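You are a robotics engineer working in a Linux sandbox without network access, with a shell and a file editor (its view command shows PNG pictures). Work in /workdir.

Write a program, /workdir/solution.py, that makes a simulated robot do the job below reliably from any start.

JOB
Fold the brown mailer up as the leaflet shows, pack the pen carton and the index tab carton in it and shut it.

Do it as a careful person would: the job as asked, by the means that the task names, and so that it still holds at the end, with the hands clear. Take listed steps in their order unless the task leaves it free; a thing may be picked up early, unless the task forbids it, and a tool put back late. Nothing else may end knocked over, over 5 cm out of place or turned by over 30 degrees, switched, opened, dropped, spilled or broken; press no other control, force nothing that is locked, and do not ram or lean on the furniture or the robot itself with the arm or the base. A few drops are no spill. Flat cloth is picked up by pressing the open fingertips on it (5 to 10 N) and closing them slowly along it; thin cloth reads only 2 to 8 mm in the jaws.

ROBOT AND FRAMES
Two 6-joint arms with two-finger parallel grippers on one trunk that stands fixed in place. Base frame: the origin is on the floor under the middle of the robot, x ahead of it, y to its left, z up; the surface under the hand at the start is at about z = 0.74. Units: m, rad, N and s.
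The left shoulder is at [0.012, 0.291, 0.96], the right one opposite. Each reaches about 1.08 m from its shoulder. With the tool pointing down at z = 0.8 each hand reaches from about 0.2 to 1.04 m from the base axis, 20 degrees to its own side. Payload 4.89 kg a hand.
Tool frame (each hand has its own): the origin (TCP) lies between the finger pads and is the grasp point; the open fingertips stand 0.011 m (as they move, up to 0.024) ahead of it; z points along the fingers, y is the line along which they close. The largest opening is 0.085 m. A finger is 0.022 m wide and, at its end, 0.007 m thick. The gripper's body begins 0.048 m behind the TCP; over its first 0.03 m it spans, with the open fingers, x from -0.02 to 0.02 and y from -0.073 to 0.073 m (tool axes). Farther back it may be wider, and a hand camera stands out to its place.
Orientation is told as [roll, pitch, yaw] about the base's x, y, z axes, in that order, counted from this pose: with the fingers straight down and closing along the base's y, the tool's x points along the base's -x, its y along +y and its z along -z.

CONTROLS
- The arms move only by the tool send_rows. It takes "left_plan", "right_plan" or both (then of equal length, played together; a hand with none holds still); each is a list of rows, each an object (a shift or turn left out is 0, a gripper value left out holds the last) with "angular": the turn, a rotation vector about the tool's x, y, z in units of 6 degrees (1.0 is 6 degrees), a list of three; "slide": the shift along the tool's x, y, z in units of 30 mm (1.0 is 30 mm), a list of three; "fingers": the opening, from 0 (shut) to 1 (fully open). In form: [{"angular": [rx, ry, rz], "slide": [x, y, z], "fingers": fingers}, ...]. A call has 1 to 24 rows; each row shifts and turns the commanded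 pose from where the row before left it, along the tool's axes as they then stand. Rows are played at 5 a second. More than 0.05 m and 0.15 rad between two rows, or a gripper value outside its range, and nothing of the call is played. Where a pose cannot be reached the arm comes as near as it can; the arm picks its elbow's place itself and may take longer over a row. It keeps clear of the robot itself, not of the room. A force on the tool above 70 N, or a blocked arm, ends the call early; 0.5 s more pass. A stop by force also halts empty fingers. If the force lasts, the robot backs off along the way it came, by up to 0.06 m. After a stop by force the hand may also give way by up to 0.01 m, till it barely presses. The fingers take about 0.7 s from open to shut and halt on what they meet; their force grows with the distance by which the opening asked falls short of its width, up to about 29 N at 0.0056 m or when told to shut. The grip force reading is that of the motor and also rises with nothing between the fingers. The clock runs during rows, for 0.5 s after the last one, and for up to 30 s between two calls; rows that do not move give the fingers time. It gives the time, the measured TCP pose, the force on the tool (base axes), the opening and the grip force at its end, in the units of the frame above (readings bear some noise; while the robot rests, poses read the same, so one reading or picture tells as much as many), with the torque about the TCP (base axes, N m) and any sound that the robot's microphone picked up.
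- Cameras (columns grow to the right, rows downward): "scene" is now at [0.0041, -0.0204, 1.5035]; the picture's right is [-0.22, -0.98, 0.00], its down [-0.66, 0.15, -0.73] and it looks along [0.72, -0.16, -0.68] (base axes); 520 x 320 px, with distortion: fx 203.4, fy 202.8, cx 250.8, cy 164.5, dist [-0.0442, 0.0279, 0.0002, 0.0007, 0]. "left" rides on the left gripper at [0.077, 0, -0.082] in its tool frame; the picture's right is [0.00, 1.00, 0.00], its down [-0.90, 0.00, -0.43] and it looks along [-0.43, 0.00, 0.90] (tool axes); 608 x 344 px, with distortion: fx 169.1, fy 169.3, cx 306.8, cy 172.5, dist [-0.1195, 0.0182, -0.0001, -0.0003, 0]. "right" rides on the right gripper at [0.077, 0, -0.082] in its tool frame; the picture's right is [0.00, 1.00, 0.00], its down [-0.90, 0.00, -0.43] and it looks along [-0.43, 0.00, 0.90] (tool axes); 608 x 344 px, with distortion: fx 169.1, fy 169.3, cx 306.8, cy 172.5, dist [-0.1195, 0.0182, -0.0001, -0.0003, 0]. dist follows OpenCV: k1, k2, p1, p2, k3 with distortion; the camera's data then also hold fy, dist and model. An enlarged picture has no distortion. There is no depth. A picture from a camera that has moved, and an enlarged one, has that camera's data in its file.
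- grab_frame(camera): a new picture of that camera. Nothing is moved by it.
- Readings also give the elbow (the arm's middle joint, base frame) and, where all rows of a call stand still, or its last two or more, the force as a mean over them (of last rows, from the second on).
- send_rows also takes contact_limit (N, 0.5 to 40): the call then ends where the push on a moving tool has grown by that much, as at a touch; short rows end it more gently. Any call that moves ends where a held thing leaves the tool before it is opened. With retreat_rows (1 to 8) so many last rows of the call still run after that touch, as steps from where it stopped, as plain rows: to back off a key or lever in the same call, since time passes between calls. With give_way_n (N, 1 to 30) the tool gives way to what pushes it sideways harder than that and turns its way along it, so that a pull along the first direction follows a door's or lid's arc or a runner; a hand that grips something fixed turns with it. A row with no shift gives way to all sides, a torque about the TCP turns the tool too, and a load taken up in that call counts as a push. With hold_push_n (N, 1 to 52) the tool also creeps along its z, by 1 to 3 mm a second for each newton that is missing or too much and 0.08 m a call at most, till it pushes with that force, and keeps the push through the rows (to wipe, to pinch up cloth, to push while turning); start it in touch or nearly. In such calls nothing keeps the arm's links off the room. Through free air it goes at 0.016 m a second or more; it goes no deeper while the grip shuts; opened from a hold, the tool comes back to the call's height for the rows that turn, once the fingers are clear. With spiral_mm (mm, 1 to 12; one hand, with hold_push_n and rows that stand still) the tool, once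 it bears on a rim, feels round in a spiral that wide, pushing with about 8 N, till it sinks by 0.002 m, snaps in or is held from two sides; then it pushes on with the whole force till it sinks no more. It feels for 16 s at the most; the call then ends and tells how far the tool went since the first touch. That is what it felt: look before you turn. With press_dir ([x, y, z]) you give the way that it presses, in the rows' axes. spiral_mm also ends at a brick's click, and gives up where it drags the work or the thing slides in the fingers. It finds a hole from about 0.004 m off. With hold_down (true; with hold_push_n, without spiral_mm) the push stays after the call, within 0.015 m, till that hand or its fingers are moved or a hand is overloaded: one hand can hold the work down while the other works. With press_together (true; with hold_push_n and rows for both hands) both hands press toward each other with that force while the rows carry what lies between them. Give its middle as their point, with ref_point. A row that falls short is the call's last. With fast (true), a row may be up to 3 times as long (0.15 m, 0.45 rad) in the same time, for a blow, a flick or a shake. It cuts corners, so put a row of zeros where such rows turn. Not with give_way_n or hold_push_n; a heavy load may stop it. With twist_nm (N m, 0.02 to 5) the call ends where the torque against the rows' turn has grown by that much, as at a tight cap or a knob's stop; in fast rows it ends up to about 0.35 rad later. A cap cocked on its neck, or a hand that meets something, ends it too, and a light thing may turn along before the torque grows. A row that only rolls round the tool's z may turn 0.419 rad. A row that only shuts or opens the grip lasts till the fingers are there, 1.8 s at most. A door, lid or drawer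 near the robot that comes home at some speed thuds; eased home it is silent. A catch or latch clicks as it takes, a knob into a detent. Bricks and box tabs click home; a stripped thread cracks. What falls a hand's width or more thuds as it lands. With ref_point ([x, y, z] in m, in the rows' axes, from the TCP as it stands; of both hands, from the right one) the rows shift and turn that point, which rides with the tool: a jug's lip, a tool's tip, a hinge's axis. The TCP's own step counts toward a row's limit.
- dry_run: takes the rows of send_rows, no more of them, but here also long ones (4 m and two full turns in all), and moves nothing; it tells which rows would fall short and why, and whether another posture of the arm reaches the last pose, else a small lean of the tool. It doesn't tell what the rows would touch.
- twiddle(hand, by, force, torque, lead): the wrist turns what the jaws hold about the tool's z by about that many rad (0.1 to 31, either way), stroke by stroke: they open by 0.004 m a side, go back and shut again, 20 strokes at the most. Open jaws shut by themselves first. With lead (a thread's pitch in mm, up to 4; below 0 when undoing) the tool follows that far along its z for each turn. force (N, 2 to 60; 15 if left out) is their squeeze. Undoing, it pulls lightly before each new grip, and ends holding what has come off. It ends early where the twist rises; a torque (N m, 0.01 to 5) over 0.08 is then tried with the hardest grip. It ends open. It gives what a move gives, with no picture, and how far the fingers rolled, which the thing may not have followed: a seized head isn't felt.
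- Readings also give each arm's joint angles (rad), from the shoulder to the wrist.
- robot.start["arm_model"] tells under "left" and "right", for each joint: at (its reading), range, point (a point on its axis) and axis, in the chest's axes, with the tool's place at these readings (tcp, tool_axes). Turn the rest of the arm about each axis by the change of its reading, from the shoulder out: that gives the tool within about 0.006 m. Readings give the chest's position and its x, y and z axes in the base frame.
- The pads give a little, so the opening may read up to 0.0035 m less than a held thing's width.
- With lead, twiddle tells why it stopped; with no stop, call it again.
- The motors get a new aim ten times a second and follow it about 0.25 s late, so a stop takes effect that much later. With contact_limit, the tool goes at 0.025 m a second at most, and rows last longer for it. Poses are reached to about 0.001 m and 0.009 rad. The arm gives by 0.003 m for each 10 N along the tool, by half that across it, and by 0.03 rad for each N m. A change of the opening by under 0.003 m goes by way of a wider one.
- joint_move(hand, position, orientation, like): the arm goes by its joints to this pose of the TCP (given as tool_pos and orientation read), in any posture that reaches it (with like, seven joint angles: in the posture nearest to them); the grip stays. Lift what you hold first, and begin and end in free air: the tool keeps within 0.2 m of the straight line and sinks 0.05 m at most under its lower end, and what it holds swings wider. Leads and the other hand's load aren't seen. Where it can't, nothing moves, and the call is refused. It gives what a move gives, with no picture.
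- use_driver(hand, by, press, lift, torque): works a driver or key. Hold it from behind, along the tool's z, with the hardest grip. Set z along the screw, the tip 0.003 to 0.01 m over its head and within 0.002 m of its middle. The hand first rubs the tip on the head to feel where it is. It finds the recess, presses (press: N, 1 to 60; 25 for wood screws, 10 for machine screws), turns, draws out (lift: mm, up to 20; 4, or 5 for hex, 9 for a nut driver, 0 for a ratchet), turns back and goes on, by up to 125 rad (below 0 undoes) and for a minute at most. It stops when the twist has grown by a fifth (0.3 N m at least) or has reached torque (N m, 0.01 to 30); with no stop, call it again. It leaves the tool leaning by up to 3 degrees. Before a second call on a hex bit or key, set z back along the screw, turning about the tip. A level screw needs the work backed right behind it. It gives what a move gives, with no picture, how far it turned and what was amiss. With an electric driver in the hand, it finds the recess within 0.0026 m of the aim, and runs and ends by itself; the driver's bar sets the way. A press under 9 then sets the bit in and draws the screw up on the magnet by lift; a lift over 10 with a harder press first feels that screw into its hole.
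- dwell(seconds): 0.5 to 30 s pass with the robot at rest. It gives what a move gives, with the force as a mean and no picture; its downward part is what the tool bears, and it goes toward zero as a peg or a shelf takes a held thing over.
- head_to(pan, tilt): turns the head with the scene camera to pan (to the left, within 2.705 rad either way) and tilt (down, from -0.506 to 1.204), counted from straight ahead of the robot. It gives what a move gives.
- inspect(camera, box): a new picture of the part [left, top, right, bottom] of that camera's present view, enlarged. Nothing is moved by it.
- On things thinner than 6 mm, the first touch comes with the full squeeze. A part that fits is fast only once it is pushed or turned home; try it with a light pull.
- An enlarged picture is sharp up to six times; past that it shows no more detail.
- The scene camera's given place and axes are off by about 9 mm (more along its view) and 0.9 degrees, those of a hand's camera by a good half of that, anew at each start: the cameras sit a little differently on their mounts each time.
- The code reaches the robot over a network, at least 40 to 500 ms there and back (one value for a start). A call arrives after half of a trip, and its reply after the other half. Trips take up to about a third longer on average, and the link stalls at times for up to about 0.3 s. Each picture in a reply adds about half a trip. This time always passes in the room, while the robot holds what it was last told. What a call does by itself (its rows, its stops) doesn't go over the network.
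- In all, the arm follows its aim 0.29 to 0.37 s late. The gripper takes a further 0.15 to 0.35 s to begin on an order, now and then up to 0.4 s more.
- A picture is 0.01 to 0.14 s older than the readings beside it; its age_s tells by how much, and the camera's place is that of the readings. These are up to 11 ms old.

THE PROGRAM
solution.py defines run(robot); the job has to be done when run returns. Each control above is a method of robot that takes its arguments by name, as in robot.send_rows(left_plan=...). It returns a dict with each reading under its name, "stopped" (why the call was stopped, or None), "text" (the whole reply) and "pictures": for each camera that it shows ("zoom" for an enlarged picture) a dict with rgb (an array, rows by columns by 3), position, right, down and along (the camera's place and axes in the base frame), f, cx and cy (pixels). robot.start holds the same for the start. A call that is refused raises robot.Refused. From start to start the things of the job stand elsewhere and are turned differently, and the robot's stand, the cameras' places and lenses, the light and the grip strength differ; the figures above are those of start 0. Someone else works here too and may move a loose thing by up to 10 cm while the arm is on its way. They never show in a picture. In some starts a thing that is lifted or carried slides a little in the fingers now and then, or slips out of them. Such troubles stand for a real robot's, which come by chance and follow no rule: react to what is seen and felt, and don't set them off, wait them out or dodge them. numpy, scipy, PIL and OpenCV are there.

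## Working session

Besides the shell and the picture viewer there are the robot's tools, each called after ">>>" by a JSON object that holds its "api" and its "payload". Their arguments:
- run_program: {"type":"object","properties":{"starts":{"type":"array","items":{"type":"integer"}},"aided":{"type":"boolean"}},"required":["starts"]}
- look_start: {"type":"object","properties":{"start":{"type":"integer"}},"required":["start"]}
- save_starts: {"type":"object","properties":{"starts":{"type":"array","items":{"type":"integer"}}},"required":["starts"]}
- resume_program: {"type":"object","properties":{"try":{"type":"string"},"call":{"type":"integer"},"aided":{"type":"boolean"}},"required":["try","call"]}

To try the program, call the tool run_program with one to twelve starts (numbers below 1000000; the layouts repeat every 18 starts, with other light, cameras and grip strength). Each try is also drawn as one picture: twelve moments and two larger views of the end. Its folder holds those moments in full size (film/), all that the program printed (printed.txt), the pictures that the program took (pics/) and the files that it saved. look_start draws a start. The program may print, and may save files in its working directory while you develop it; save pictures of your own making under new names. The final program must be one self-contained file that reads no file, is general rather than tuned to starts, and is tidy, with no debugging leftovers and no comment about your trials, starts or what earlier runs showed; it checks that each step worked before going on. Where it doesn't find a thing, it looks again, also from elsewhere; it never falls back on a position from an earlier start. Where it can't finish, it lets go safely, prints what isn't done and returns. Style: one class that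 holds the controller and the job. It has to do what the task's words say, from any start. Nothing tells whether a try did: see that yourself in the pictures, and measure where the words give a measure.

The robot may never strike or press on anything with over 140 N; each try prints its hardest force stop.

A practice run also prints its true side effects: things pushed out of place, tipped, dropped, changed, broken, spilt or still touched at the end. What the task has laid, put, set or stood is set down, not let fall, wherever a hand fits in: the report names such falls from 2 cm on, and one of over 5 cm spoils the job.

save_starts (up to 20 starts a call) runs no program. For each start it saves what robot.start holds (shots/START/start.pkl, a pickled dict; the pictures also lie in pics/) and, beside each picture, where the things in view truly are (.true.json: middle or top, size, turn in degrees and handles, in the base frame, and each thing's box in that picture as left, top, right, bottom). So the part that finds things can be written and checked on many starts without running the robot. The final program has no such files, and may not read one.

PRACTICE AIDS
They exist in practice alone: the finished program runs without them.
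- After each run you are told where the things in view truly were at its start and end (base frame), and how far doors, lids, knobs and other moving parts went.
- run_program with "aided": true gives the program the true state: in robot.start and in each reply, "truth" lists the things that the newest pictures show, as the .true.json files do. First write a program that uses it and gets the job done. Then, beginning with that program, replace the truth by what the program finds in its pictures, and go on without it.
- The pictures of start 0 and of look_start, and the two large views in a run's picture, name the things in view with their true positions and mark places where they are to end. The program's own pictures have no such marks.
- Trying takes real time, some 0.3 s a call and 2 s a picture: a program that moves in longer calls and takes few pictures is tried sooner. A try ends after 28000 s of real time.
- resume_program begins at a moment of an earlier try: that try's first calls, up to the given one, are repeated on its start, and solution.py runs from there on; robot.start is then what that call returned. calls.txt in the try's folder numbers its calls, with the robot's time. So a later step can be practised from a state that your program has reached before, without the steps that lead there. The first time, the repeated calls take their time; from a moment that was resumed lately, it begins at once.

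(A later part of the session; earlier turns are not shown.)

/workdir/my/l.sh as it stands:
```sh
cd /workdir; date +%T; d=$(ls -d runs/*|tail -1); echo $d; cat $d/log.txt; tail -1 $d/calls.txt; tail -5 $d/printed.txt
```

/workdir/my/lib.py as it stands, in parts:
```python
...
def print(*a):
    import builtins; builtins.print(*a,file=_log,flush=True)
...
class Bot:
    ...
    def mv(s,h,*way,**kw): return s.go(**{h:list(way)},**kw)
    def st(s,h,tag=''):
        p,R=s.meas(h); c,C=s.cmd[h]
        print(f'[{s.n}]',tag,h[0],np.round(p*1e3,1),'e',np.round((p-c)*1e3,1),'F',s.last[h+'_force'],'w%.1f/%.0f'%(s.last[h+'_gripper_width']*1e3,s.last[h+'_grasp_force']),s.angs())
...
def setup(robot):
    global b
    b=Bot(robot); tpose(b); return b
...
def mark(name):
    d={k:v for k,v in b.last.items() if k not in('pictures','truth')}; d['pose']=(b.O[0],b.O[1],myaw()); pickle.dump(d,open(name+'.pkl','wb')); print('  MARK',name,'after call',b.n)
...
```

View /workdir/my/a.png

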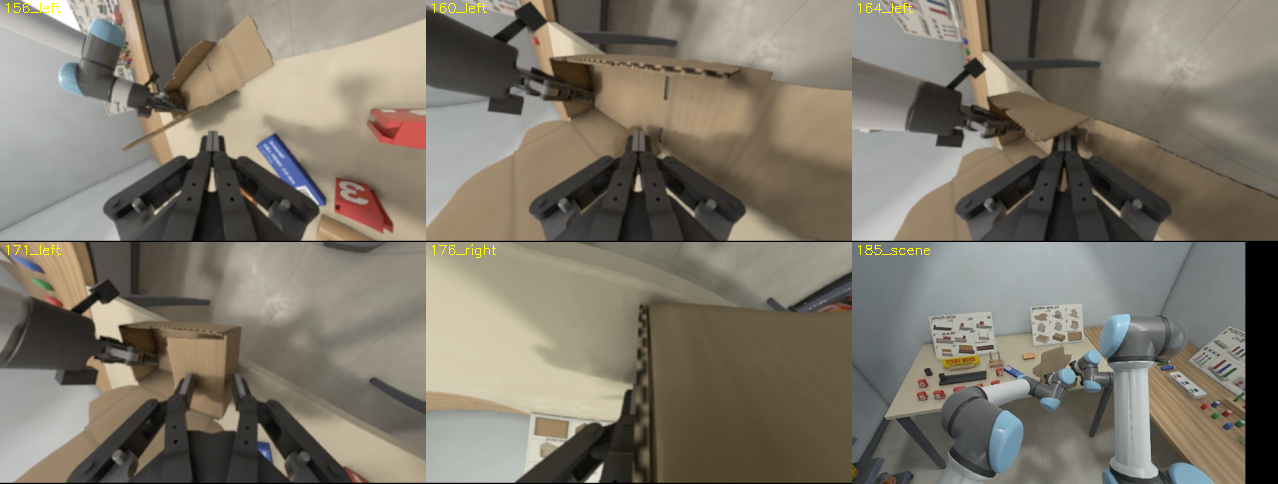

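```bash
cd /workdir; cat > my/e13.py <<'E'
def run(robot):
    b=setup(robot); h='left'; p=b.cmd[h][0].copy()
    for z in (4,8,12,16,20,24):
        b.mv(h,(p-[0,0,z/1e3],),sync=False,step=.002); b.st(h,z)
        if 'click' in b.last['text']: break
    else:
        b.mv(h,(p-[0,0,.020],),sync=False)
        b.mv(h,(None,None,.007),wait=3,sync=False); b.st(h)
    b.mv(h,(p,),sync=False,step=.006); b.st(h); mark('tray')
E
cat my/lib.py my/e13.py > solution.py
```

```text
(no output)
```

>>> {"api": "resume_program", "payload": {"try": "025_start5", "call": 143, "aided": true}}

```text
start 5: the program ran to its end; ended at 274 s after 7 calls; force stops 0; side effects: order box right side is still touched; order box right roll is still touched; order box right inner is still touched; order box left side is still touched; order box left roll is still touched; order box left inner is still touched; picture: runs/026_start5/film.png
truly, at the start (base frame, m): brown mailer middle [0.814, -0.382, 0.741], turned -82.0 degrees; pen carton middle [0.851, -0.066, 0.749], turned 43.0 degrees; brown mailer inside top [0.818, -0.382, 0.743], turned -82.0 degrees; index tab carton middle [1.039, -0.155, 0.749], turned -86.0 degrees; figure six block middle [0.78, 0.082, 0.765], turned -93.0 degrees; figure two block middle [0.77, 0.172, 0.765], turned -84.0 degrees; figure three block middle [0.89, 0.057, 0.765], turned -85.0 degrees; word block middle [0.77, 0.282, 0.765], turned -92.0 degrees; brown mailer left inner wall middle [0.787, -0.193, 0.741], turned to 0.0 degrees (shut 90.0, open 0.0); brown mailer right front ear middle [0.747, -0.506, 0.741], turned to -0.0 degrees (shut 90.0, open 0.0); brown mailer front wall middle [0.73, -0.394, 0.741], turned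 to 0.0 degrees (shut 90.0, open 0.0); brown mailer left wall top middle [0.792, -0.226, 0.741], turned to 0.0 degrees (shut 90.0, open 0.0); grooved post middle [1.0, 0.049, 0.798], turned -180.0 degrees; grooved post middle [1.0, 0.101, 0.798], turned -180.0 degrees; sign foot middle [0.9, 0.28, 0.771], turned -90.0 degrees; brown mailer left front ear middle [0.715, -0.281, 0.741], turned to -0.0 degrees (shut 90.0, open 0.0)
truly, at the end (base frame, m): brown mailer middle [0.72, -0.282, 0.742], turned -72.0 degrees; pen carton middle [0.888, -0.032, 0.749], turned 39.0 degrees; brown mailer inside top [0.724, -0.281, 0.743], turned -72.0 degrees; index tab carton middle [1.039, -0.155, 0.749], turned -86.0 degrees; brown mailer left outer wall middle [0.691, -0.193, 0.772], turned to 89.6 degrees (shut 90.0, open 0.0); brown mailer right outer wall middle [0.749, -0.371, 0.772], turned to 90.0 degrees (shut 90.0, open 0.0); brown mailer right inner wall middle [0.747, -0.365, 0.774], turned to 99.3 degrees (shut 90.0, open 0.0); brown mailer right back ear middle [0.78, -0.357, 0.773], turned to 89.5 degrees (shut 90.0, open 0.0); brown mailer left back ear middle [0.724, -0.186, 0.773], turned to 89.4 degrees (shut 90.0, open 0.0); brown mailer right wall top middle [0.748, -0.367, 0.803], turned to 81.1 degrees (shut 90.0, open 0.0); brown mailer right front ear middle [0.718, -0.378, 0.772], turned to 89.5 degrees (shut 90.0, open 0.0); brown mailer left lid wing middle [0.751, -0.162, 0.855], turned to 0.1 degrees (shut 90.0, open 0.0); brown mailer back wall middle [0.775, -0.264, 0.772], turned to 83.5 degrees (shut 90.0, open 0.0); brown mailer right lid wing middle [0.816, -0.361, 0.855], turned to 0.5 degrees (shut 90.0, open 0.0); brown mailer front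 wall middle [0.668, -0.299, 0.772], turned to 87.6 degrees (shut 90.0, open 0.0); brown mailer lid middle [0.783, -0.261, 0.854], turned to 0.1 degrees (shut 90.0, open 0.0)
truly, parts that move: brown mailer left inner wall turns from 90 (shut) to 0 (open) degrees: 0 at the start, 0 to 109.9 on the way, 109.9 at the end; brown mailer right front ear turns from 90 (shut) to 0 (open) degrees: -0 at the start, -0 to 89.7 on the way, 89.5 at the end; brown mailer front wall turns from 90 (shut) to 0 (open) degrees: 0 at the start, 0 to 89.2 on the way, 87.6 at the end; brown mailer left wall top turns from 90 (shut) to 0 (open) degrees: 0 at the start, 0 to 0 on the way, 0 at the end; brown mailer left front ear turns from 90 (shut) to 0 (open) degrees: -0 at the start, -0 to 149.5 on the way, 89.5 at the end; brown mailer right outer wall turns from 90 (shut) to 0 (open) degrees: 89.5 at the start, 89.5 to 90.2 on the way, 90 at the end; brown mailer right inner wall turns from 90 (shut) to 0 (open) degrees: 98 at the start, 98 to 99.4 on the way, 99.3 at the end; brown mailer right back ear turns from 90 (shut) to 0 (open) degrees: 89.4 at the start, 89.4 to 89.7 on the way, 89.5 at the end
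```

```bash
sh /workdir/my/l.sh
```

```text
14:11:45
runs/026_start5
  pose [ 720.2 -282.2  740. ] -71.8 tilt 0
[1] 4 l [ 703.1 -193.2  775.4] e [0. 0. 4.] F [-2.6, 2.6, 10.6] w9.0/36 low=90 row=90 riw=99 rbe=90 lbe=90 rwt=81 rfe=90 bw=84 fw=88
[2] 8 l [ 703.1 -193.3  775.4] e [ 0.  -0.1  8. ] F [-1.3, 2.7, 17.0] w9.0/36 low=90 row=90 riw=99 rbe=90 lbe=90 rwt=81 rfe=90 bw=84 fw=88
[3] 12 l [ 703.  -193.3  775.3] e [-0.1 -0.1 11.9] F [-1.6, 4.8, 24.6] w9.5/36 low=90 row=90 riw=99 rbe=90 lbe=90 rwt=81 rfe=90 bw=84 fw=88
[4] 16 l [ 703.  -193.4  775.2] e [-0.1 -0.2 15.8] F [-2.2, 7.2, 31.5] w9.5/36 low=90 row=90 riw=99 rbe=90 lbe=90 rwt=81 rfe=90 bw=84 fw=88
[5] 20 l [ 703.1 -193.6  774.9] e [ 0.  -0.4 19.5] F [-3.3, 8.0, 38.1] w9.5/36 low=90 row=90 riw=99 rbe=90 lbe=90 rwt=81 rfe=90 bw=84 fw=88
  TEXT ['heard: click, click']
[6] 24 l [ 703.  -193.6  774.2] e [-0.1 -0.4 22.8] F [-4.4, 8.8, 42.1] w9.5/36 low=90 row=90 riw=99 rbe=90 lbe=90 rwt=81 rfe=90 bw=84 fw=88
[7]  l [ 702.9 -192.8  774.1] e [-0.2  0.4 -1.3] F [-0.2, -1.9, 1.1] w9.5/35 low=90 row=90 riw=99 rbe=90 lbe=89 rwt=81 rfe=90 bw=84 fw=88
  MARK tray after call 7
150 273.7 s send_rows
```

```bash
cd /workdir; ls; ls my runs; cat my/lib.py
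```

```text
my
pics
runs
shots
solution.py
start0
my:
a.png
b.png
dump.py
e1.py
e10.py
e11.py
e12.py
e13.py
e2.py
e3.py
e4.py
e5.py
e6.py
e7.py
e8.py
e9.py
fake.py
l.sh
lib.py
mont.py
s011.pkl
s024.pkl
scenes0.png
scenes1.png
t.py
v.sh

runs:
002_start2
003_start2
004_start17
005_start17
006_start17
007_start17
008_start17
009_start17
010_start17
011_start5
012_start5
013_start5
014_start5
015_start5
016_start5
017_start5
018_start5
019_start5
020_start5
021_start5
022_start5
023_start5
024_start5
025_start5
026_start5
import numpy as np, pickle, json, cv2, time
from scipy.spatial.transform import Rotation as Rot, Slerp
np.set_printoptions(precision=4,suppress=True,linewidth=200)
_log=open('log.txt','w') if __name__!='lib' else None
def print(*a):
    import builtins; builtins.print(*a,file=_log,flush=True)
R0=np.diag([-1.,1.,-1.])
def rv(v): return Rot.from_rotvec(np.asarray(v,float)).as_matrix()
def rz(a): return rv([0,0,a])
def ry(a): return rv([0,a,0])
def rx(a): return rv([a,0,0])
D=np.radians
def unit(v):
    v=np.asarray(v,float); return v/np.linalg.norm(v)
def frame(z,x=None,y=None):
    z=unit(z)
    if x is not None:
        x=unit(np.asarray(x,float)-z*np.dot(x,z)); y=np.cross(z,x)
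    else:
        y=unit(np.asarray(y,float)-z*np.dot(y,z)); x=np.cross(y,z)
    return np.column_stack([x,y,z])
class Bot:
    def __init__(s,robot):
        s.r=robot; s.last=robot.start; s.cmd={}; s.n=0; s.T={}
        for h in ('left','right'): s.sync(h)
        s.note(robot.start)
    def note(s,r):
        for t in r.get('truth',[]): s.T[t['name']]=t
        return r
    def meas(s,h):
        return np.array(s.last[h+'_tool_pos'],float), Rot.from_euler('xyz',s.last[h+'_orientation']).as_matrix()@R0
    def sync(s,h): s.cmd[h]=s.meas(h)
    def F(s,h): return np.array(s.last[h+'_force'])
    def interp(s,h,way,step,astep):
        p,R=s.cmd[h]; out=[]
        for w in way:
            q=p if w[0] is None else np.asarray(w[0],float); Q=R if len(w)<2 or w[1] is None else w[1]; g=w[2] if len(w)>2 else None
            d=Rot.from_matrix(R.T@Q).as_rotvec()
            n=int(max(1,np.ceil(np.linalg.norm(q-p)/step-1e-6),np.ceil(np.linalg.norm(d)/astep-1e-6)))
            for i in range(1,n+1): out.append((p+(q-p)*i/n,R@rv(d*i/n),g))
            p,R=q,Q
        return out
    def go(s,left=None,right=None,step=0.035,astep=0.14,sync=True,wait=0,**kw):
        P={h:s.interp(h,w,step,astep) for h,w in (('left',left),('right',right)) if w}
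        n=max(len(v) for v in P.values())+wait
        for h in P: P[h]+= [P[h][-1]]*(n-len(P[h]))
        for i in range(0,n,24):
            a={}
            for h in P:
                rows=[]; p,R=s.cmd[h]
                for q,Q,g in P[h][i:i+24]:
                    row={'slide':(R.T@(q-p)/0.03).tolist(),'angular':(Rot.from_matrix(R.T@Q).as_rotvec()/D(6)).tolist()}
                    if g is not None: row['fingers']=float(np.clip(g/0.085,0,1))
                    rows.append(row); p,R=q,Q
                s.cmd[h]=(p,R); a[h+'_plan']=rows
            s.last=s.note(s.r.send_rows(**a,**kw)); s.n+=1
            if s.last['stopped']:
                if 'contact_limit' not in kw: raise RuntimeError(s.last['stopped'])
                for h in ('left','right'): s.sync(h)
                return s.last['stopped']
            for h in P:
                e=np.linalg.norm(s.meas(h)[0]-s.cmd[h][0])
                if e>0.025: raise RuntimeError('fell short %s %.0f call %d'%(h,e*1e3,s.n))
            extra=[l for l in s.last['text'].split('\n') if not l.startswith(('left','right','time','chest','head','stops so'))]
            if extra and 'mean' not in extra[0] or len(extra)>1: print('  TEXT',extra)
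        if sync:
            for h in P:
                e=np.linalg.norm(s.meas(h)[0]-s.cmd[h][0])
                if e>0.004: print('  OFF',h,round(e*1e3,1),'call',s.n)
                s.sync(h)
    def mv(s,h,*way,**kw): return s.go(**{h:list(way)},**kw)
    def st(s,h,tag=''):
        p,R=s.meas(h); c,C=s.cmd[h]
        print(f'[{s.n}]',tag,h[0],np.round(p*1e3,1),'e',np.round((p-c)*1e3,1),'F',s.last[h+'_force'],'w%.1f/%.0f'%(s.last[h+'_gripper_width']*1e3,s.last[h+'_grasp_force']),s.angs())
    def angs(s): return ' '.join(''.join(w[0] for w in k.split()[2:])+'=%.0f'%t['now'] for k,t in s.T.items() if 'now' in t and abs(t['now'])>1.5)
    def pic(s,c):
        s.n+=1; return s.note(s.r.grab_frame(camera=c))['pictures'][c]
    def zoom(s,c,box):
        s.n+=1; return s.note(s.r.inspect(camera=c,box=[int(b) for b in box]))['pictures']['zoom']
    def dwell(s,t):
        s.n+=1; s.last=s.note(s.r.dwell(seconds=t))
    def ang(s,tag=''):
        print('   ANG',tag,{k.replace('brown mailer ',''):t['now'] for k,t in s.T.items() if 'now' in t and abs(t['now'])>0.4}, s.T['brown mailer']['centre'],s.T['brown mailer']['yaw'],s.T['brown mailer']['tilt'])
def ik(h,p,R):
    p=np.array(p,float)-[0,0,0.96]; R=R.copy()
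    if h=='left':
        M=np.diag([1.,-1,1]); p=M@p; R=M@R@M
    z=R[:,2]; W=p-0.242*z-[0.06,-0.42,0]
    r=np.hypot(W[0],W[1]); q1=np.arctan2(W[1],W[0])-np.arcsin(0.134/r)
    er=np.array([np.cos(q1),np.sin(q1),0]); et=np.array([-er[1],er[0],0])
    d5=unit(np.cross(z,et)); q5=np.arccos(z@et)
    A=W-0.1*d5; a,c=A@er,A[2]; L=np.hypot(a,c)
    q3=np.arccos(np.clip((L*L-0.425**2-0.392**2)/(2*.425*.392),-1,1))
    q2=np.arctan2(a,c)-np.arctan2(.392*np.sin(q3),.425+.392*np.cos(q3))
    q4=q2+q3-np.arctan2(-d5[2],d5@er)
    q6=np.arctan2(R[:,1]@d5,-R[:,0]@d5)
    return np.array([q1,q2,0,q3,q4,q5,q6]),0.817-L
def project(c,P):
    P=np.asarray(P,float)-np.array(c['position']); z=P@np.array(c['along']); x=P@np.array(c['right'])/z; y=P@np.array(c['down'])/z
    if 'dist' in c:
        k1,k2,p1,p2,k3=c['dist']; r=x*x+y*y; g=1+k1*r+k2*r*r+k3*r**3
        x,y=x*g+2*p1*x*y+p2*(r+2*x*x),y*g+p1*(r+2*y*y)+2*p2*x*y
    return np.stack([c['f']*x+c['cx'],c.get('fy',c['f'])*y+c['cy']],-1)
def rectify(c,o,ex,ey,w,h):
    u,v=np.meshgrid(np.arange(w),np.arange(h)); P=np.array(o)+u[...,None]*np.array(ex)+v[...,None]*np.array(ey)
    m=project(c,P).astype(np.float32); m[(P-np.array(c['position']))@np.array(c['along'])<0.01]=-9
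    return cv2.remap(c['rgb'],m[...,0],m[...,1],cv2.INTER_CUBIC)
def loadpic(f):
    c=json.load(open(f[:-4]+'.json')); c['rgb']=cv2.imread(f)[:,:,::-1].copy(); return c
PIV={'':(0,0),'back wall':(0,53.9),'front wall':(0,-53.9),'left outer wall':(-93.2,0),'right outer wall':(93.2,0)}
def tpose(b):
    if 'fake' in b.last:
        if not hasattr(b,'O'): setpose(*b.last['fake'])
        return
    A=[];B=[]
    for t in b.last['truth']:
        k=t['name'][13:]
        if t['name'].startswith('brown') and k in PIV: A.append(PIV[k]); B.append(t.get('pivot',t['centre'])[:2])
    A=np.array(A)/1e3;B=np.array(B); m=b.T['brown mailer']
    a=(A-A.mean(0))@[1,1j]; c=(B-B.mean(0))@[1,1j]; yaw=np.angle((c*a.conj()).sum()+0.0035*np.exp(1j*D(m['yaw'])))
    b.RM=rz(yaw); b.O=np.r_[B.mean(0)-b.RM[:2,:2]@A.mean(0),0.74]
    print('  pose',np.round(b.O*1e3,1),round(np.degrees(yaw),1),'tilt',m['tilt'])
def tip(g):
    return 23.8-57.2+np.sqrt(57.5**2-(g/2-5.7)**2)
def setup(robot):
    global b
    b=Bot(robot); tpose(b); return b
def M(x,y,z): return b.O+b.RM@np.array([x,y,z])/1e3
def V(x,y,z): return b.RM@np.array([x,y,z],float)
def at(P,R,g=0,off=(0,0,0)): return (P-R@(np.array(off)+[0,0,tip(g)])/1e3,R,g/1e3)
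def press(h,P,R,g,F,clear=12):
    up=np.array([0,0,1e-3])
    b.mv(h,at(P+up*clear,R,g))
    b.mv(h,at(P-up*8,R,g),step=0.004,contact_limit=3)
    b.mv(h,(b.cmd[h][0]-up*F,),sync=False,wait=2,step=0.006); b.st(h,'press')
def look(c,P,w):
    cam=b.pic(c) if c!='scene' else b.r.start['pictures'].get('scene') or b.pic('scene')
    b.r.start['pictures'][c]=cam
    u=project(cam,P); b.zoom(c,[u[0]-w,u[1]-w*.6,u[0]+w,u[1]+w*.6])
S=lambda a:np.sin(D(a)); C=lambda a:np.cos(D(a))
def chk(h,ways):
    q=np.array([np.r_[ik(h,w[0],w[1])[0],ik(h,w[0],w[1])[1]] for w in ways]); print('  ik',h,'slack %.3f'%q[:,7].min(),'q5',q[:,5].min().round(2),q[:,5].max().round(2),'q6',q[:,6].min().round(2),q[:,6].max().round(2)); return ways

def H(s,a,X=55,r=26,t=32,g=3,back=0,dz=0,shut=True):
    u=np.array([0,-C(a),S(a)]); ex=np.array([s,0,0.])
    R=frame(V(*(S(t)*ex-C(t)*u)),x=V(*ex)); P=np.array([-s*X,-53.9,1.5+dz])+r*u
    p,R,gg=at(M(*P),R,g,(0,0,back)); return p,R,(0 if g<=3 else gg)
def tq(h): return b.last[h+'_wrist_torque']

def setpose(x,y,yaw): b.O=np.array([x,y,0.74]); b.RM=rz(D(yaw))
def myaw(): return np.degrees(np.arctan2(b.RM[1,0],b.RM[0,0]))
def carry(h,x,y,yaw,**kw):
    p,R=b.cmd[h]; d=(yaw-myaw()+180)%360-180; n=int(max(abs(d)/6,np.linalg.norm([x,y]-b.O[:2])/0.02))+1; W=[]
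    for f in np.arange(1,n+1)/n:
        Q=rz(D(d*f)); W.append((b.O+f*([x,y,0.74]-b.O)+Q@(p-b.O),Q@R))
    b.mv(h,*W,sync=False,step=0.045,**kw); setpose(x,y,yaw)
def mark(name):
    d={k:v for k,v in b.last.items() if k not in('pictures','truth')}; d['pose']=(b.O[0],b.O[1],myaw()); pickle.dump(d,open(name+'.pkl','wb')); print('  MARK',name,'after call',b.n)
def RW(s,tilt,lean=0): return frame(V(-s*S(tilt)*C(lean),S(lean),-C(tilt)*C(lean)),x=V(0,-1,0))
def earpose(s,sy,wall,al,r=30,v=17,extra=0,up=0):
    hh=1.5+4.6*S(max(al,0))+11*abs(C(al))+extra
    X=90+r*C(al)+hh*S(al); n=r*S(al)-hh*C(al)
    return at(M(s*X,sy*(53.9+v*C(wall)-n*S(wall)),1.5+v*S(wall)+n*C(wall)+up),RW(s,45,(6*np.clip(al/90,0,1) if sy>0 else 0)))
def ears(s,walls=(83,88)):
    h='right' if s>0 else 'left'; o='left' if s>0 else 'right'
    for sy,w in zip((1,-1),walls):
        b.mv(h,earpose(s,sy,w,0,r=75,extra=8),earpose(s,sy,w,0,r=36,extra=8))
        b.mv(h,*[earpose(s,sy,w,a) for a in (0,15,30,45,60,75,90,105,120,135,150,155)],sync=False); b.pic(h); b.st(h)
        b.mv(h,*[earpose(s,sy,w,a) for a in (135,115,95,75)],at(M(s*170,sy*15,30),RW(s,45))); b.st(h)
def side(s):
    h='right' if s>0 else 'left'; o='left' if s>0 else 'right'; g=44
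    def P(X,z,t,Y=0,g=g,l=0): return at(M(s*X,Y,z),RW(s,t,l),g,(0,s*g/2,0))
    b.mv(h,P(240,50,45,-25),P(242,-14,54,-25)); b.mv(h,P(212,-14,54,-25),step=0.02)
    def up(a): return P(93+112*C(a)+9*S(a),1.5+112*S(a)-9*C(a),np.interp(a,[20,90],[54,35]),np.interp(a,[30,70],[-25,0]))
    def over(a): r=np.interp(a,[0,90],[48,31]); return P(91-r*S(a)+8*C(a),64+r*C(a)+1.5*S(a),np.interp(a,[0,90],[35,25]))
    b.mv(h,*[up(a) for a in range(0,91,10)],sync=False); b.st(h)
    b.mv(h,*[over(a) for a in range(15,91,15)],sync=False,step=0.01); b.pic(h); b.st(h)
    b.mv(h,*[P(*w) for w in((58,55,20),(57,45,15),(56,35,8),(56,26,4))],sync=False,step=0.007); b.st(h)
    b.mv(h,P(67.5,28,0,28,l=40),sync=False,step=0.007); b.st(h)
    def Q(z,g=9): return at(M(s*89.5,28,z+7),RW(s,0,40),g)
    b.mv(h,Q(15),wait=4,sync=False); b.pic(o); b.st(h)
    for z in (8,2,-4,-8,-12):
        b.mv(h,Q(z),sync=False,step=.002); b.st(h,z)
        if 'click' in b.last['text']: break
    b.mv(h,Q(8),sync=False,step=.006); b.mv(h,(None,None,0),wait=2,sync=False); b.st(h)
```

```bash
cd /workdir; for f in e6 e8 e9 e12 e13; do echo "#### $f"; cat my/$f.py; done; echo; cat my/fake.py; cat my/v.sh my/l.sh my/mont.py
```

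```text
#### e6
EDGE=0.68
def run(robot):
    b=setup(robot); h='left'
    def RT(side,lean): return frame(V(-S(side),-C(side)*S(lean),-C(side)*C(lean)),x=V(-1,0,0))
    up=(11,0,0); low=(11,0,0)
    HH=lambda a,**k:H(1,a,X=40,t=36,**k)
    p,R,g=HH(0,g=36,back=60)
    b.mv(h,(p+[-0.03,0.05,0.2],R,g),(p,R,g)); b.mv(h,HH(0,g=36,back=1),step=0.02)
    b.mv(h,HH(0),wait=4,sync=False); b.st(h)
    carry(h,EDGE+0.040,-0.28,-106); b.pic('right'); tpose(b)
    b.go(left=[HH(-8,dz=14)],right=[at(M(110,238,110),RT(56,0),0,up),at(M(100,238,23),RT(56,0),0,up)]); b.pic('right'); print(b.T.get('brown mailer tuck flap')); b.st(h)
    b.mv('right',at(M(60,238,22),RT(56,0),0,up),step=0.02)
    b.mv(h,HH(-2,dz=2),astep=0.03); b.mv(h,HH(-2,dz=2,g=36),wait=2); b.mv(h,HH(0,g=36,back=55))
    b.pic('right'); tpose(b); print(b.T.get('brown mailer tuck flap')); mark('under')
    Rl=frame(V(0,S(58),-C(58)),x=V(0,-1,0))
    b.mv('left',(b.cmd[h][0]+[0,0,.06],),at(M(-20,-60,50),Rl,85,low),at(M(-20,-20,10),Rl,85,low))
    b.mv('left',at(M(-20,-20,-5),Rl,85,low),step=0.004,sync=False,wait=1); b.st('left'); tpose(b)
    K=dict(sync=False,step=0.025,astep=0.14); h='right'
    def arc(a):
        t=np.interp(a,[0,70,110],[184,184,50]); d=np.interp(a,[0,60,70],[11,10,8])
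        side=np.interp(a,[0,50,80,110],[56,56,30,20]); lean=np.interp(a,[0,50,80,110,135],[0,0,30,15,0])
        return at(M(np.interp(a,[70,110],[60,40]),54+t*C(a)+d*S(a),1.5+t*S(a)-d*C(a)),RT(side,lean),0,up)
    for A in (range(12,31,6),range(36,61,6),range(65,81,5),range(85,111,5),range(115,136,5)):
        b.mv(h,*[arc(a) for a in A],**K); b.pic(h); b.st(h,A[-1]); print(b.F('left'))
    for i in range(2): b.dwell(10); b.st(h)
    R=arc(110)[1]
    b.mv(h,*[at(M(40,54+50*C(a)+8*S(a),1.5+50*S(a)-8*C(a)),R,0,up) for a in (120,105,95)],**K); b.st(h); mark('bw')
#### e8
EDGE=0.68
def run(robot):
    b=setup(robot); h='left'
    HH=lambda a,**k:H(1,a,X=40,t=36,**k)
    r=b.cmd['right'][0]; l=b.cmd['left'][0]
    b.mv('right',(r+V(0,.045,0.005),),(r+V(.14,.06,.04),))
    b.go(left=[(l+V(0,0,.02),),(l+V(-.04,-.13,.04),),HH(0,g=36,back=60)],right=[at(M(190,90,70),RW(1,45))]); b.pic('right'); tpose(b); b.st(h)
    b.mv(h,HH(0,g=36,back=1),step=0.02); b.mv(h,HH(0),wait=4,sync=False)
    b.mv(h,*[HH(a) for a in range(10,121,10)],sync=False); b.dwell(5); b.st(h); print(tq(h))
    b.mv(h,*[HH(a) for a in (110,100,90)],sync=False); b.st(h); print(tq(h)); b.pic(h); mark('held')
    h='right'
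    for sy,w in ((1,80),(-1,90)):
        b.mv(h,earpose(1,sy,w,0,r=75,extra=8),earpose(1,sy,w,0,r=36,extra=8))
        for A in ((0,15,30,45,60,75,90),(105,120,135,150,155)):
            b.mv(h,*[earpose(1,sy,w,a) for a in A],sync=False); b.pic('left'); b.st(h,A[-1])
        b.dwell(3)
        b.mv(h,*[earpose(1,sy,w,a) for a in (135,115,95,75)],at(M(170,sy*15,30),RW(1,45))); b.pic('left'); b.st(h)
    b.dwell(5); b.st(h); b.pic(h); mark('ears')
#### e9
def run(robot):
    b=setup(robot); h='right'; s=1
    g=44
    def P(X,z,t,Y=0,g=g): return at(M(s*X,Y,z),RW(s,t),g,(0,s*g/2,0))
    def over(a): r=np.interp(a,[0,90],[48,31]); return P(91-r*S(a)+8*C(a),64+r*C(a)+1.5*S(a),np.interp(a,[0,90],[35,25]))
    for A in ((0,15,30,45),(60,75,90)):
        b.mv(h,*[over(a) for a in A],sync=False,step=0.01); b.pic('left'); b.st(h,A[-1])
    for X,z,t in ((58,55,20),(57,45,15),(56,35,8),(56,26,4)):
        b.mv(h,P(X,z,t),sync=False,step=0.007); b.pic('left'); b.st(h,z); print(b.last['left_force'])
        if b.F(h)[2]>18: return
    b.mv(h,P(68,28,2),sync=False,step=0.007); b.st(h); mark('straddle')
    b.mv(h,(None,None,0.016),wait=4,sync=False); b.pic('left'); b.st(h); b.pic(h)
#### e12
def run(robot):
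    b=setup(robot); h='left'
    HH=lambda a,**k:H(1,a,X=40,t=36,**k)
    p,R=b.cmd[h]; c=M(0,-53.9,1.5); Q=rv(V(-1,0,0)*D(5)); b.mv(h,(c+Q@(p-c),Q@R),sync=False)
    b.mv('right',(None,None,0),wait=3,sync=False); b.st('right')
    b.mv(h,(None,None,0.03),wait=2); b.mv(h,HH(90,g=30,back=70),at(M(-200,0,130),RW(-1,45)))
    carry('right',.72,-.28,-72); b.pic(h); tpose(b); b.st('right')
    ears(-1); side(-1); b.pic('scene'); mark('tray')
#### e13
def run(robot):
    b=setup(robot); h='left'; p=b.cmd[h][0].copy()
    for z in (4,8,12,16,20,24):
        b.mv(h,(p-[0,0,z/1e3],),sync=False,step=.002); b.st(h,z)
        if 'click' in b.last['text']: break
    else:
        b.mv(h,(p-[0,0,.020],),sync=False)
        b.mv(h,(None,None,.007),wait=3,sync=False); b.st(h)
    b.mv(h,(p,),sync=False,step=.006); b.st(h); mark('tray')

import sys,os,pickle,numpy as np,builtins
from scipy.spatial.transform import Rotation as Rot
R0=np.diag([-1.,1.,-1.])
def chain(h,p,R):
    p=np.array(p,float)-[0,0,0.96]; Mm=np.diag([1.,-1 if h=='left' else 1,1]); p=Mm@p; R=Mm@R@Mm
    z=R[:,2]; B=np.array([0.06,-0.42,0]); W=p-0.242*z-B
    r=np.hypot(W[0],W[1]); q1=np.arctan2(W[1],W[0])-np.arcsin(min(1,0.134/r))
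    er=np.array([np.cos(q1),np.sin(q1),0]); et=np.array([-er[1],er[0],0])
    d5=np.cross(z,et); d5/=np.linalg.norm(d5); q5=np.arccos(z@et)
    A=W-0.1*d5; a,c=A@er,A[2]; L=np.hypot(a,c)
    q3=np.arccos(np.clip((L*L-0.425**2-0.392**2)/(2*.425*.392),-1,1))
    q2=np.arctan2(a,c)-np.arctan2(.392*np.sin(q3),.425+.392*np.cos(q3))
    q4=q2+q3-np.arctan2(-d5[2],d5@er); q6=np.arctan2(R[:,1]@d5,-R[:,0]@d5)
    E=.425*(er*np.sin(q2)+[0,0,np.cos(q2)])
    pts=[E,A-.134*et,A,W,W+0.15*z]
    return np.array([q1,q2,q3,q4,q5,q6,0.817-L]),np.array([Mm@(B+x)+[0,0,.96] for x in pts])
def dense(P): return np.vstack([np.linspace(a,b,8) for a,b in zip(P[:-1],P[1:])])
def gpts(g):
    g*=1e3; t=23.8-57.2+np.sqrt(57.5**2-(g/2-5.7)**2); P=[]
    for x,y,z in ((11,g/2+6.5,0),(7,g/2+12.5,6.5),(13.5,g/2+32,49),(18,62+g*.13,90)): P+=[(a*x,c*y,t-z) for a in(1,-1) for c in(1,-1)]
    P+=[(95,c*25,t-103) for c in(1,-1)]+[(-55,c*20,t-112) for c in (1,-1)]
    return np.array(P)/1e3
EDGE=float(os.environ.get('EDGE',.68))
class Fake:
    class Refused(Exception): pass
    def __init__(s,st,pose):
        s.S={h:[np.array(st[h+'_tool_pos']),Rot.from_euler('xyz',st[h+'_orientation']).as_matrix()@R0,st[h+'_gripper_width']] for h in('left','right')}
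        s.pose=pose; s.t=0; s.n=0; s.start=s.rep()
    def rep(s):
        r={'stopped':None,'text':'time','fake':s.pose,'pictures':dict(left=0,right=0,scene=0,zoom=0),'time_s':s.t}
        for h,(p,R,g) in s.S.items():
            r.update({h+'_tool_pos':p.copy(),h+'_orientation':Rot.from_matrix(R@R0.T).as_euler('xyz'),h+'_force':[0,0,0],h+'_wrist_torque':[0,0,0],h+'_gripper_width':g,h+'_grasp_force':0,h+'_joint angles':[0]*7})
        return r
    def send_rows(s,left_plan=None,right_plan=None,**kw):
        s.n+=1; P={h:v for h,v in(('left',left_plan),('right',right_plan)) if v}; Q={h:[chain(h,*s.S[h][:2])[0]] for h in P}; dm=9; low={h:9 for h in P}
        for i in range(len(list(P.values())[0])):
            for h in P:
                r=P[h][i]; p,R,g=s.S[h]; sl=np.array(r.get('slide',[0,0,0]))*.03; an=np.radians(6)*np.array(r.get('angular',[0,0,0]))
                if np.linalg.norm(sl)>.05 or np.linalg.norm(an)>.15: builtins.print('ROW TOO LONG',s.n)
                s.S[h]=[p+R@sl,R@Rot.from_rotvec(an).as_matrix(),r['fingers']*.085 if 'fingers' in r else g]; Q[h].append(chain(h,*s.S[h][:2])[0])
                G=s.S[h][0]+gpts(s.S[h][2])@s.S[h][1].T; low[h]=min(low[h],np.maximum(G[:,2]-.74,EDGE-G[:,0]).min())
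            A,B=[dense(chain(h,*s.S[h][:2])[1]) for h in('left','right')]; dm=min(dm,np.linalg.norm(A[:,None]-B,axis=2).min()); s.t+=.2
        s.t+=.7
        for h in P:
            q=np.array(Q[h]); w=[]
            if q[:,6].min()<.02: w.append('slack %.3f'%q[:,6].min())
            if np.sin(q[:,4]).min()<.42: w.append('sing %.2f'%np.sin(q[:,4]).min())
            if abs(q[:,5]).max()>2.95 or abs(np.diff(q[:,5])).max()>2: w.append('q6')
            if q[:,3].max()>4.68: w.append('q4 %.2f'%q[:,3].max())
            if q[:,1].max()>1.9: w.append('q2')
            if q[:,2].max()>2.6: w.append('q3 %.2f'%q[:,2].max())
            if low[h]<.004: w.append('table %.1f'%(low[h]*1e3))
            if dm<.13: w.append('arms %.3f'%dm)
            if w:
                import traceback
                builtins.print('call',s.n,h,w,[f.line[:70] for f in traceback.extract_stack() if f.name=='run'])
        return s.rep()
    def grab_frame(s,**k): s.n+=1; return s.rep()
    inspect=grab_frame
    def dwell(s,seconds): s.n+=1; s.t+=seconds; return s.rep()
if __name__=='__main__':
    st=pickle.load(open(sys.argv[1],'rb')); sys.path.insert(0,'/workdir'); os.chdir('/tmp')
    import solution
    f=Fake(st,st['pose']); solution.look=lambda *a:None; solution.run(f); builtins.print('fake ok: calls',f.n,'time %.0f'%f.t)
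cd /workdir; sh my/l.sh; d=$(ls -d runs/*|tail -1); python my/mont.py my/a.png ${1:-3} ${2:-0.75} $(ls $d/pics/*.png | tail -${3:-9})
cd /workdir; date +%T; d=$(ls -d runs/*|tail -1); echo $d; cat $d/log.txt; tail -1 $d/calls.txt; tail -5 $d/printed.txt
import sys,cv2,numpy as np,glob
out,cols,sc=sys.argv[1],int(sys.argv[2]),float(sys.argv[3])
fs=sys.argv[4:]
ims=[]
for f in fs:
    a=cv2.imread(f); b=np.zeros((346,608,3),np.uint8)
    k=min(608/a.shape[1],346/a.shape[0])
    a=cv2.resize(a,(int(a.shape[1]*k),int(a.shape[0]*k)),interpolation=cv2.INTER_AREA if k<1 else cv2.INTER_CUBIC); b[:a.shape[0],:a.shape[1]]=a
    b=(255*(b/255.)**0.7).astype(np.uint8)
    b=cv2.resize(b,None,fx=sc,fy=sc,interpolation=cv2.INTER_AREA if sc<1 else cv2.INTER_CUBIC)
    cv2.putText(b,f.split('/')[-1][:-4],(3,12),0,0.45,(0,255,255),1); ims.append(b)
while len(ims)%cols: ims.append(ims[0]*0)
cv2.imwrite(out,np.vstack([np.hstack(ims[i:i+cols]) for i in range(0,len(ims),cols)]))
```

View /workdir/start0/pics/000_scene.png

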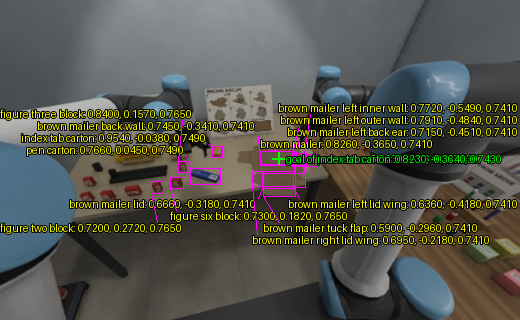

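```bash
cd /workdir; ls runs/026_start5 runs/026_start5/*/ pics; cat runs/026_start5/printed.txt; tail -30 runs/026_start5/calls.txt; python -c "
import json
d=json.load(open('shots/5/pics/000_scene.true.json'))
for t in d if isinstance(d,list) else d['truth']: print(t)
"
```

```text
pics:

runs/026_start5:
calls.txt
film
film.png
log.txt
pics
printed.txt
solution.py
tray.pkl

runs/026_start5/film/:
00_204s.png
01_216s.png
02_216s.png
03_231s.png
04_231s.png
05_243s.png
06_243s.png
07_256s.png
08_256s.png
09_263s.png
10_263s.png
11_274s.png

runs/026_start5/pics/:
186_scene.json
186_scene.png
121 223.0 s grab_frame
122 225.3 s send_rows
123 227.3 s send_rows
124 230.7 s send_rows
125 231.0 s grab_frame
126 233.4 s send_rows
127 235.6 s send_rows
128 237.0 s send_rows
129 240.0 s send_rows
130 243.0 s send_rows
131 243.3 s grab_frame
132 246.0 s send_rows
133 248.2 s send_rows
134 250.9 s send_rows
135 251.2 s grab_frame
136 253.2 s send_rows
137 254.8 s send_rows
138 256.4 s send_rows
139 257.8 s send_rows
140 259.2 s send_rows
141 261.0 s send_rows
142 263.0 s send_rows
143 263.3 s grab_frame
144 264.9 s send_rows
145 266.3 s send_rows
146 267.7 s send_rows
147 269.1 s send_rows
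148 270.5 s send_rows
149 271.9 s send_rows
150 273.7 s send_rowsTraceback (most recent call last):
  File "<string>", line 4, in <module>
    for t in d if isinstance(d,list) else d['truth']: print(t)
                                          ~^^^^^^^^^
KeyError: 'truth'
```

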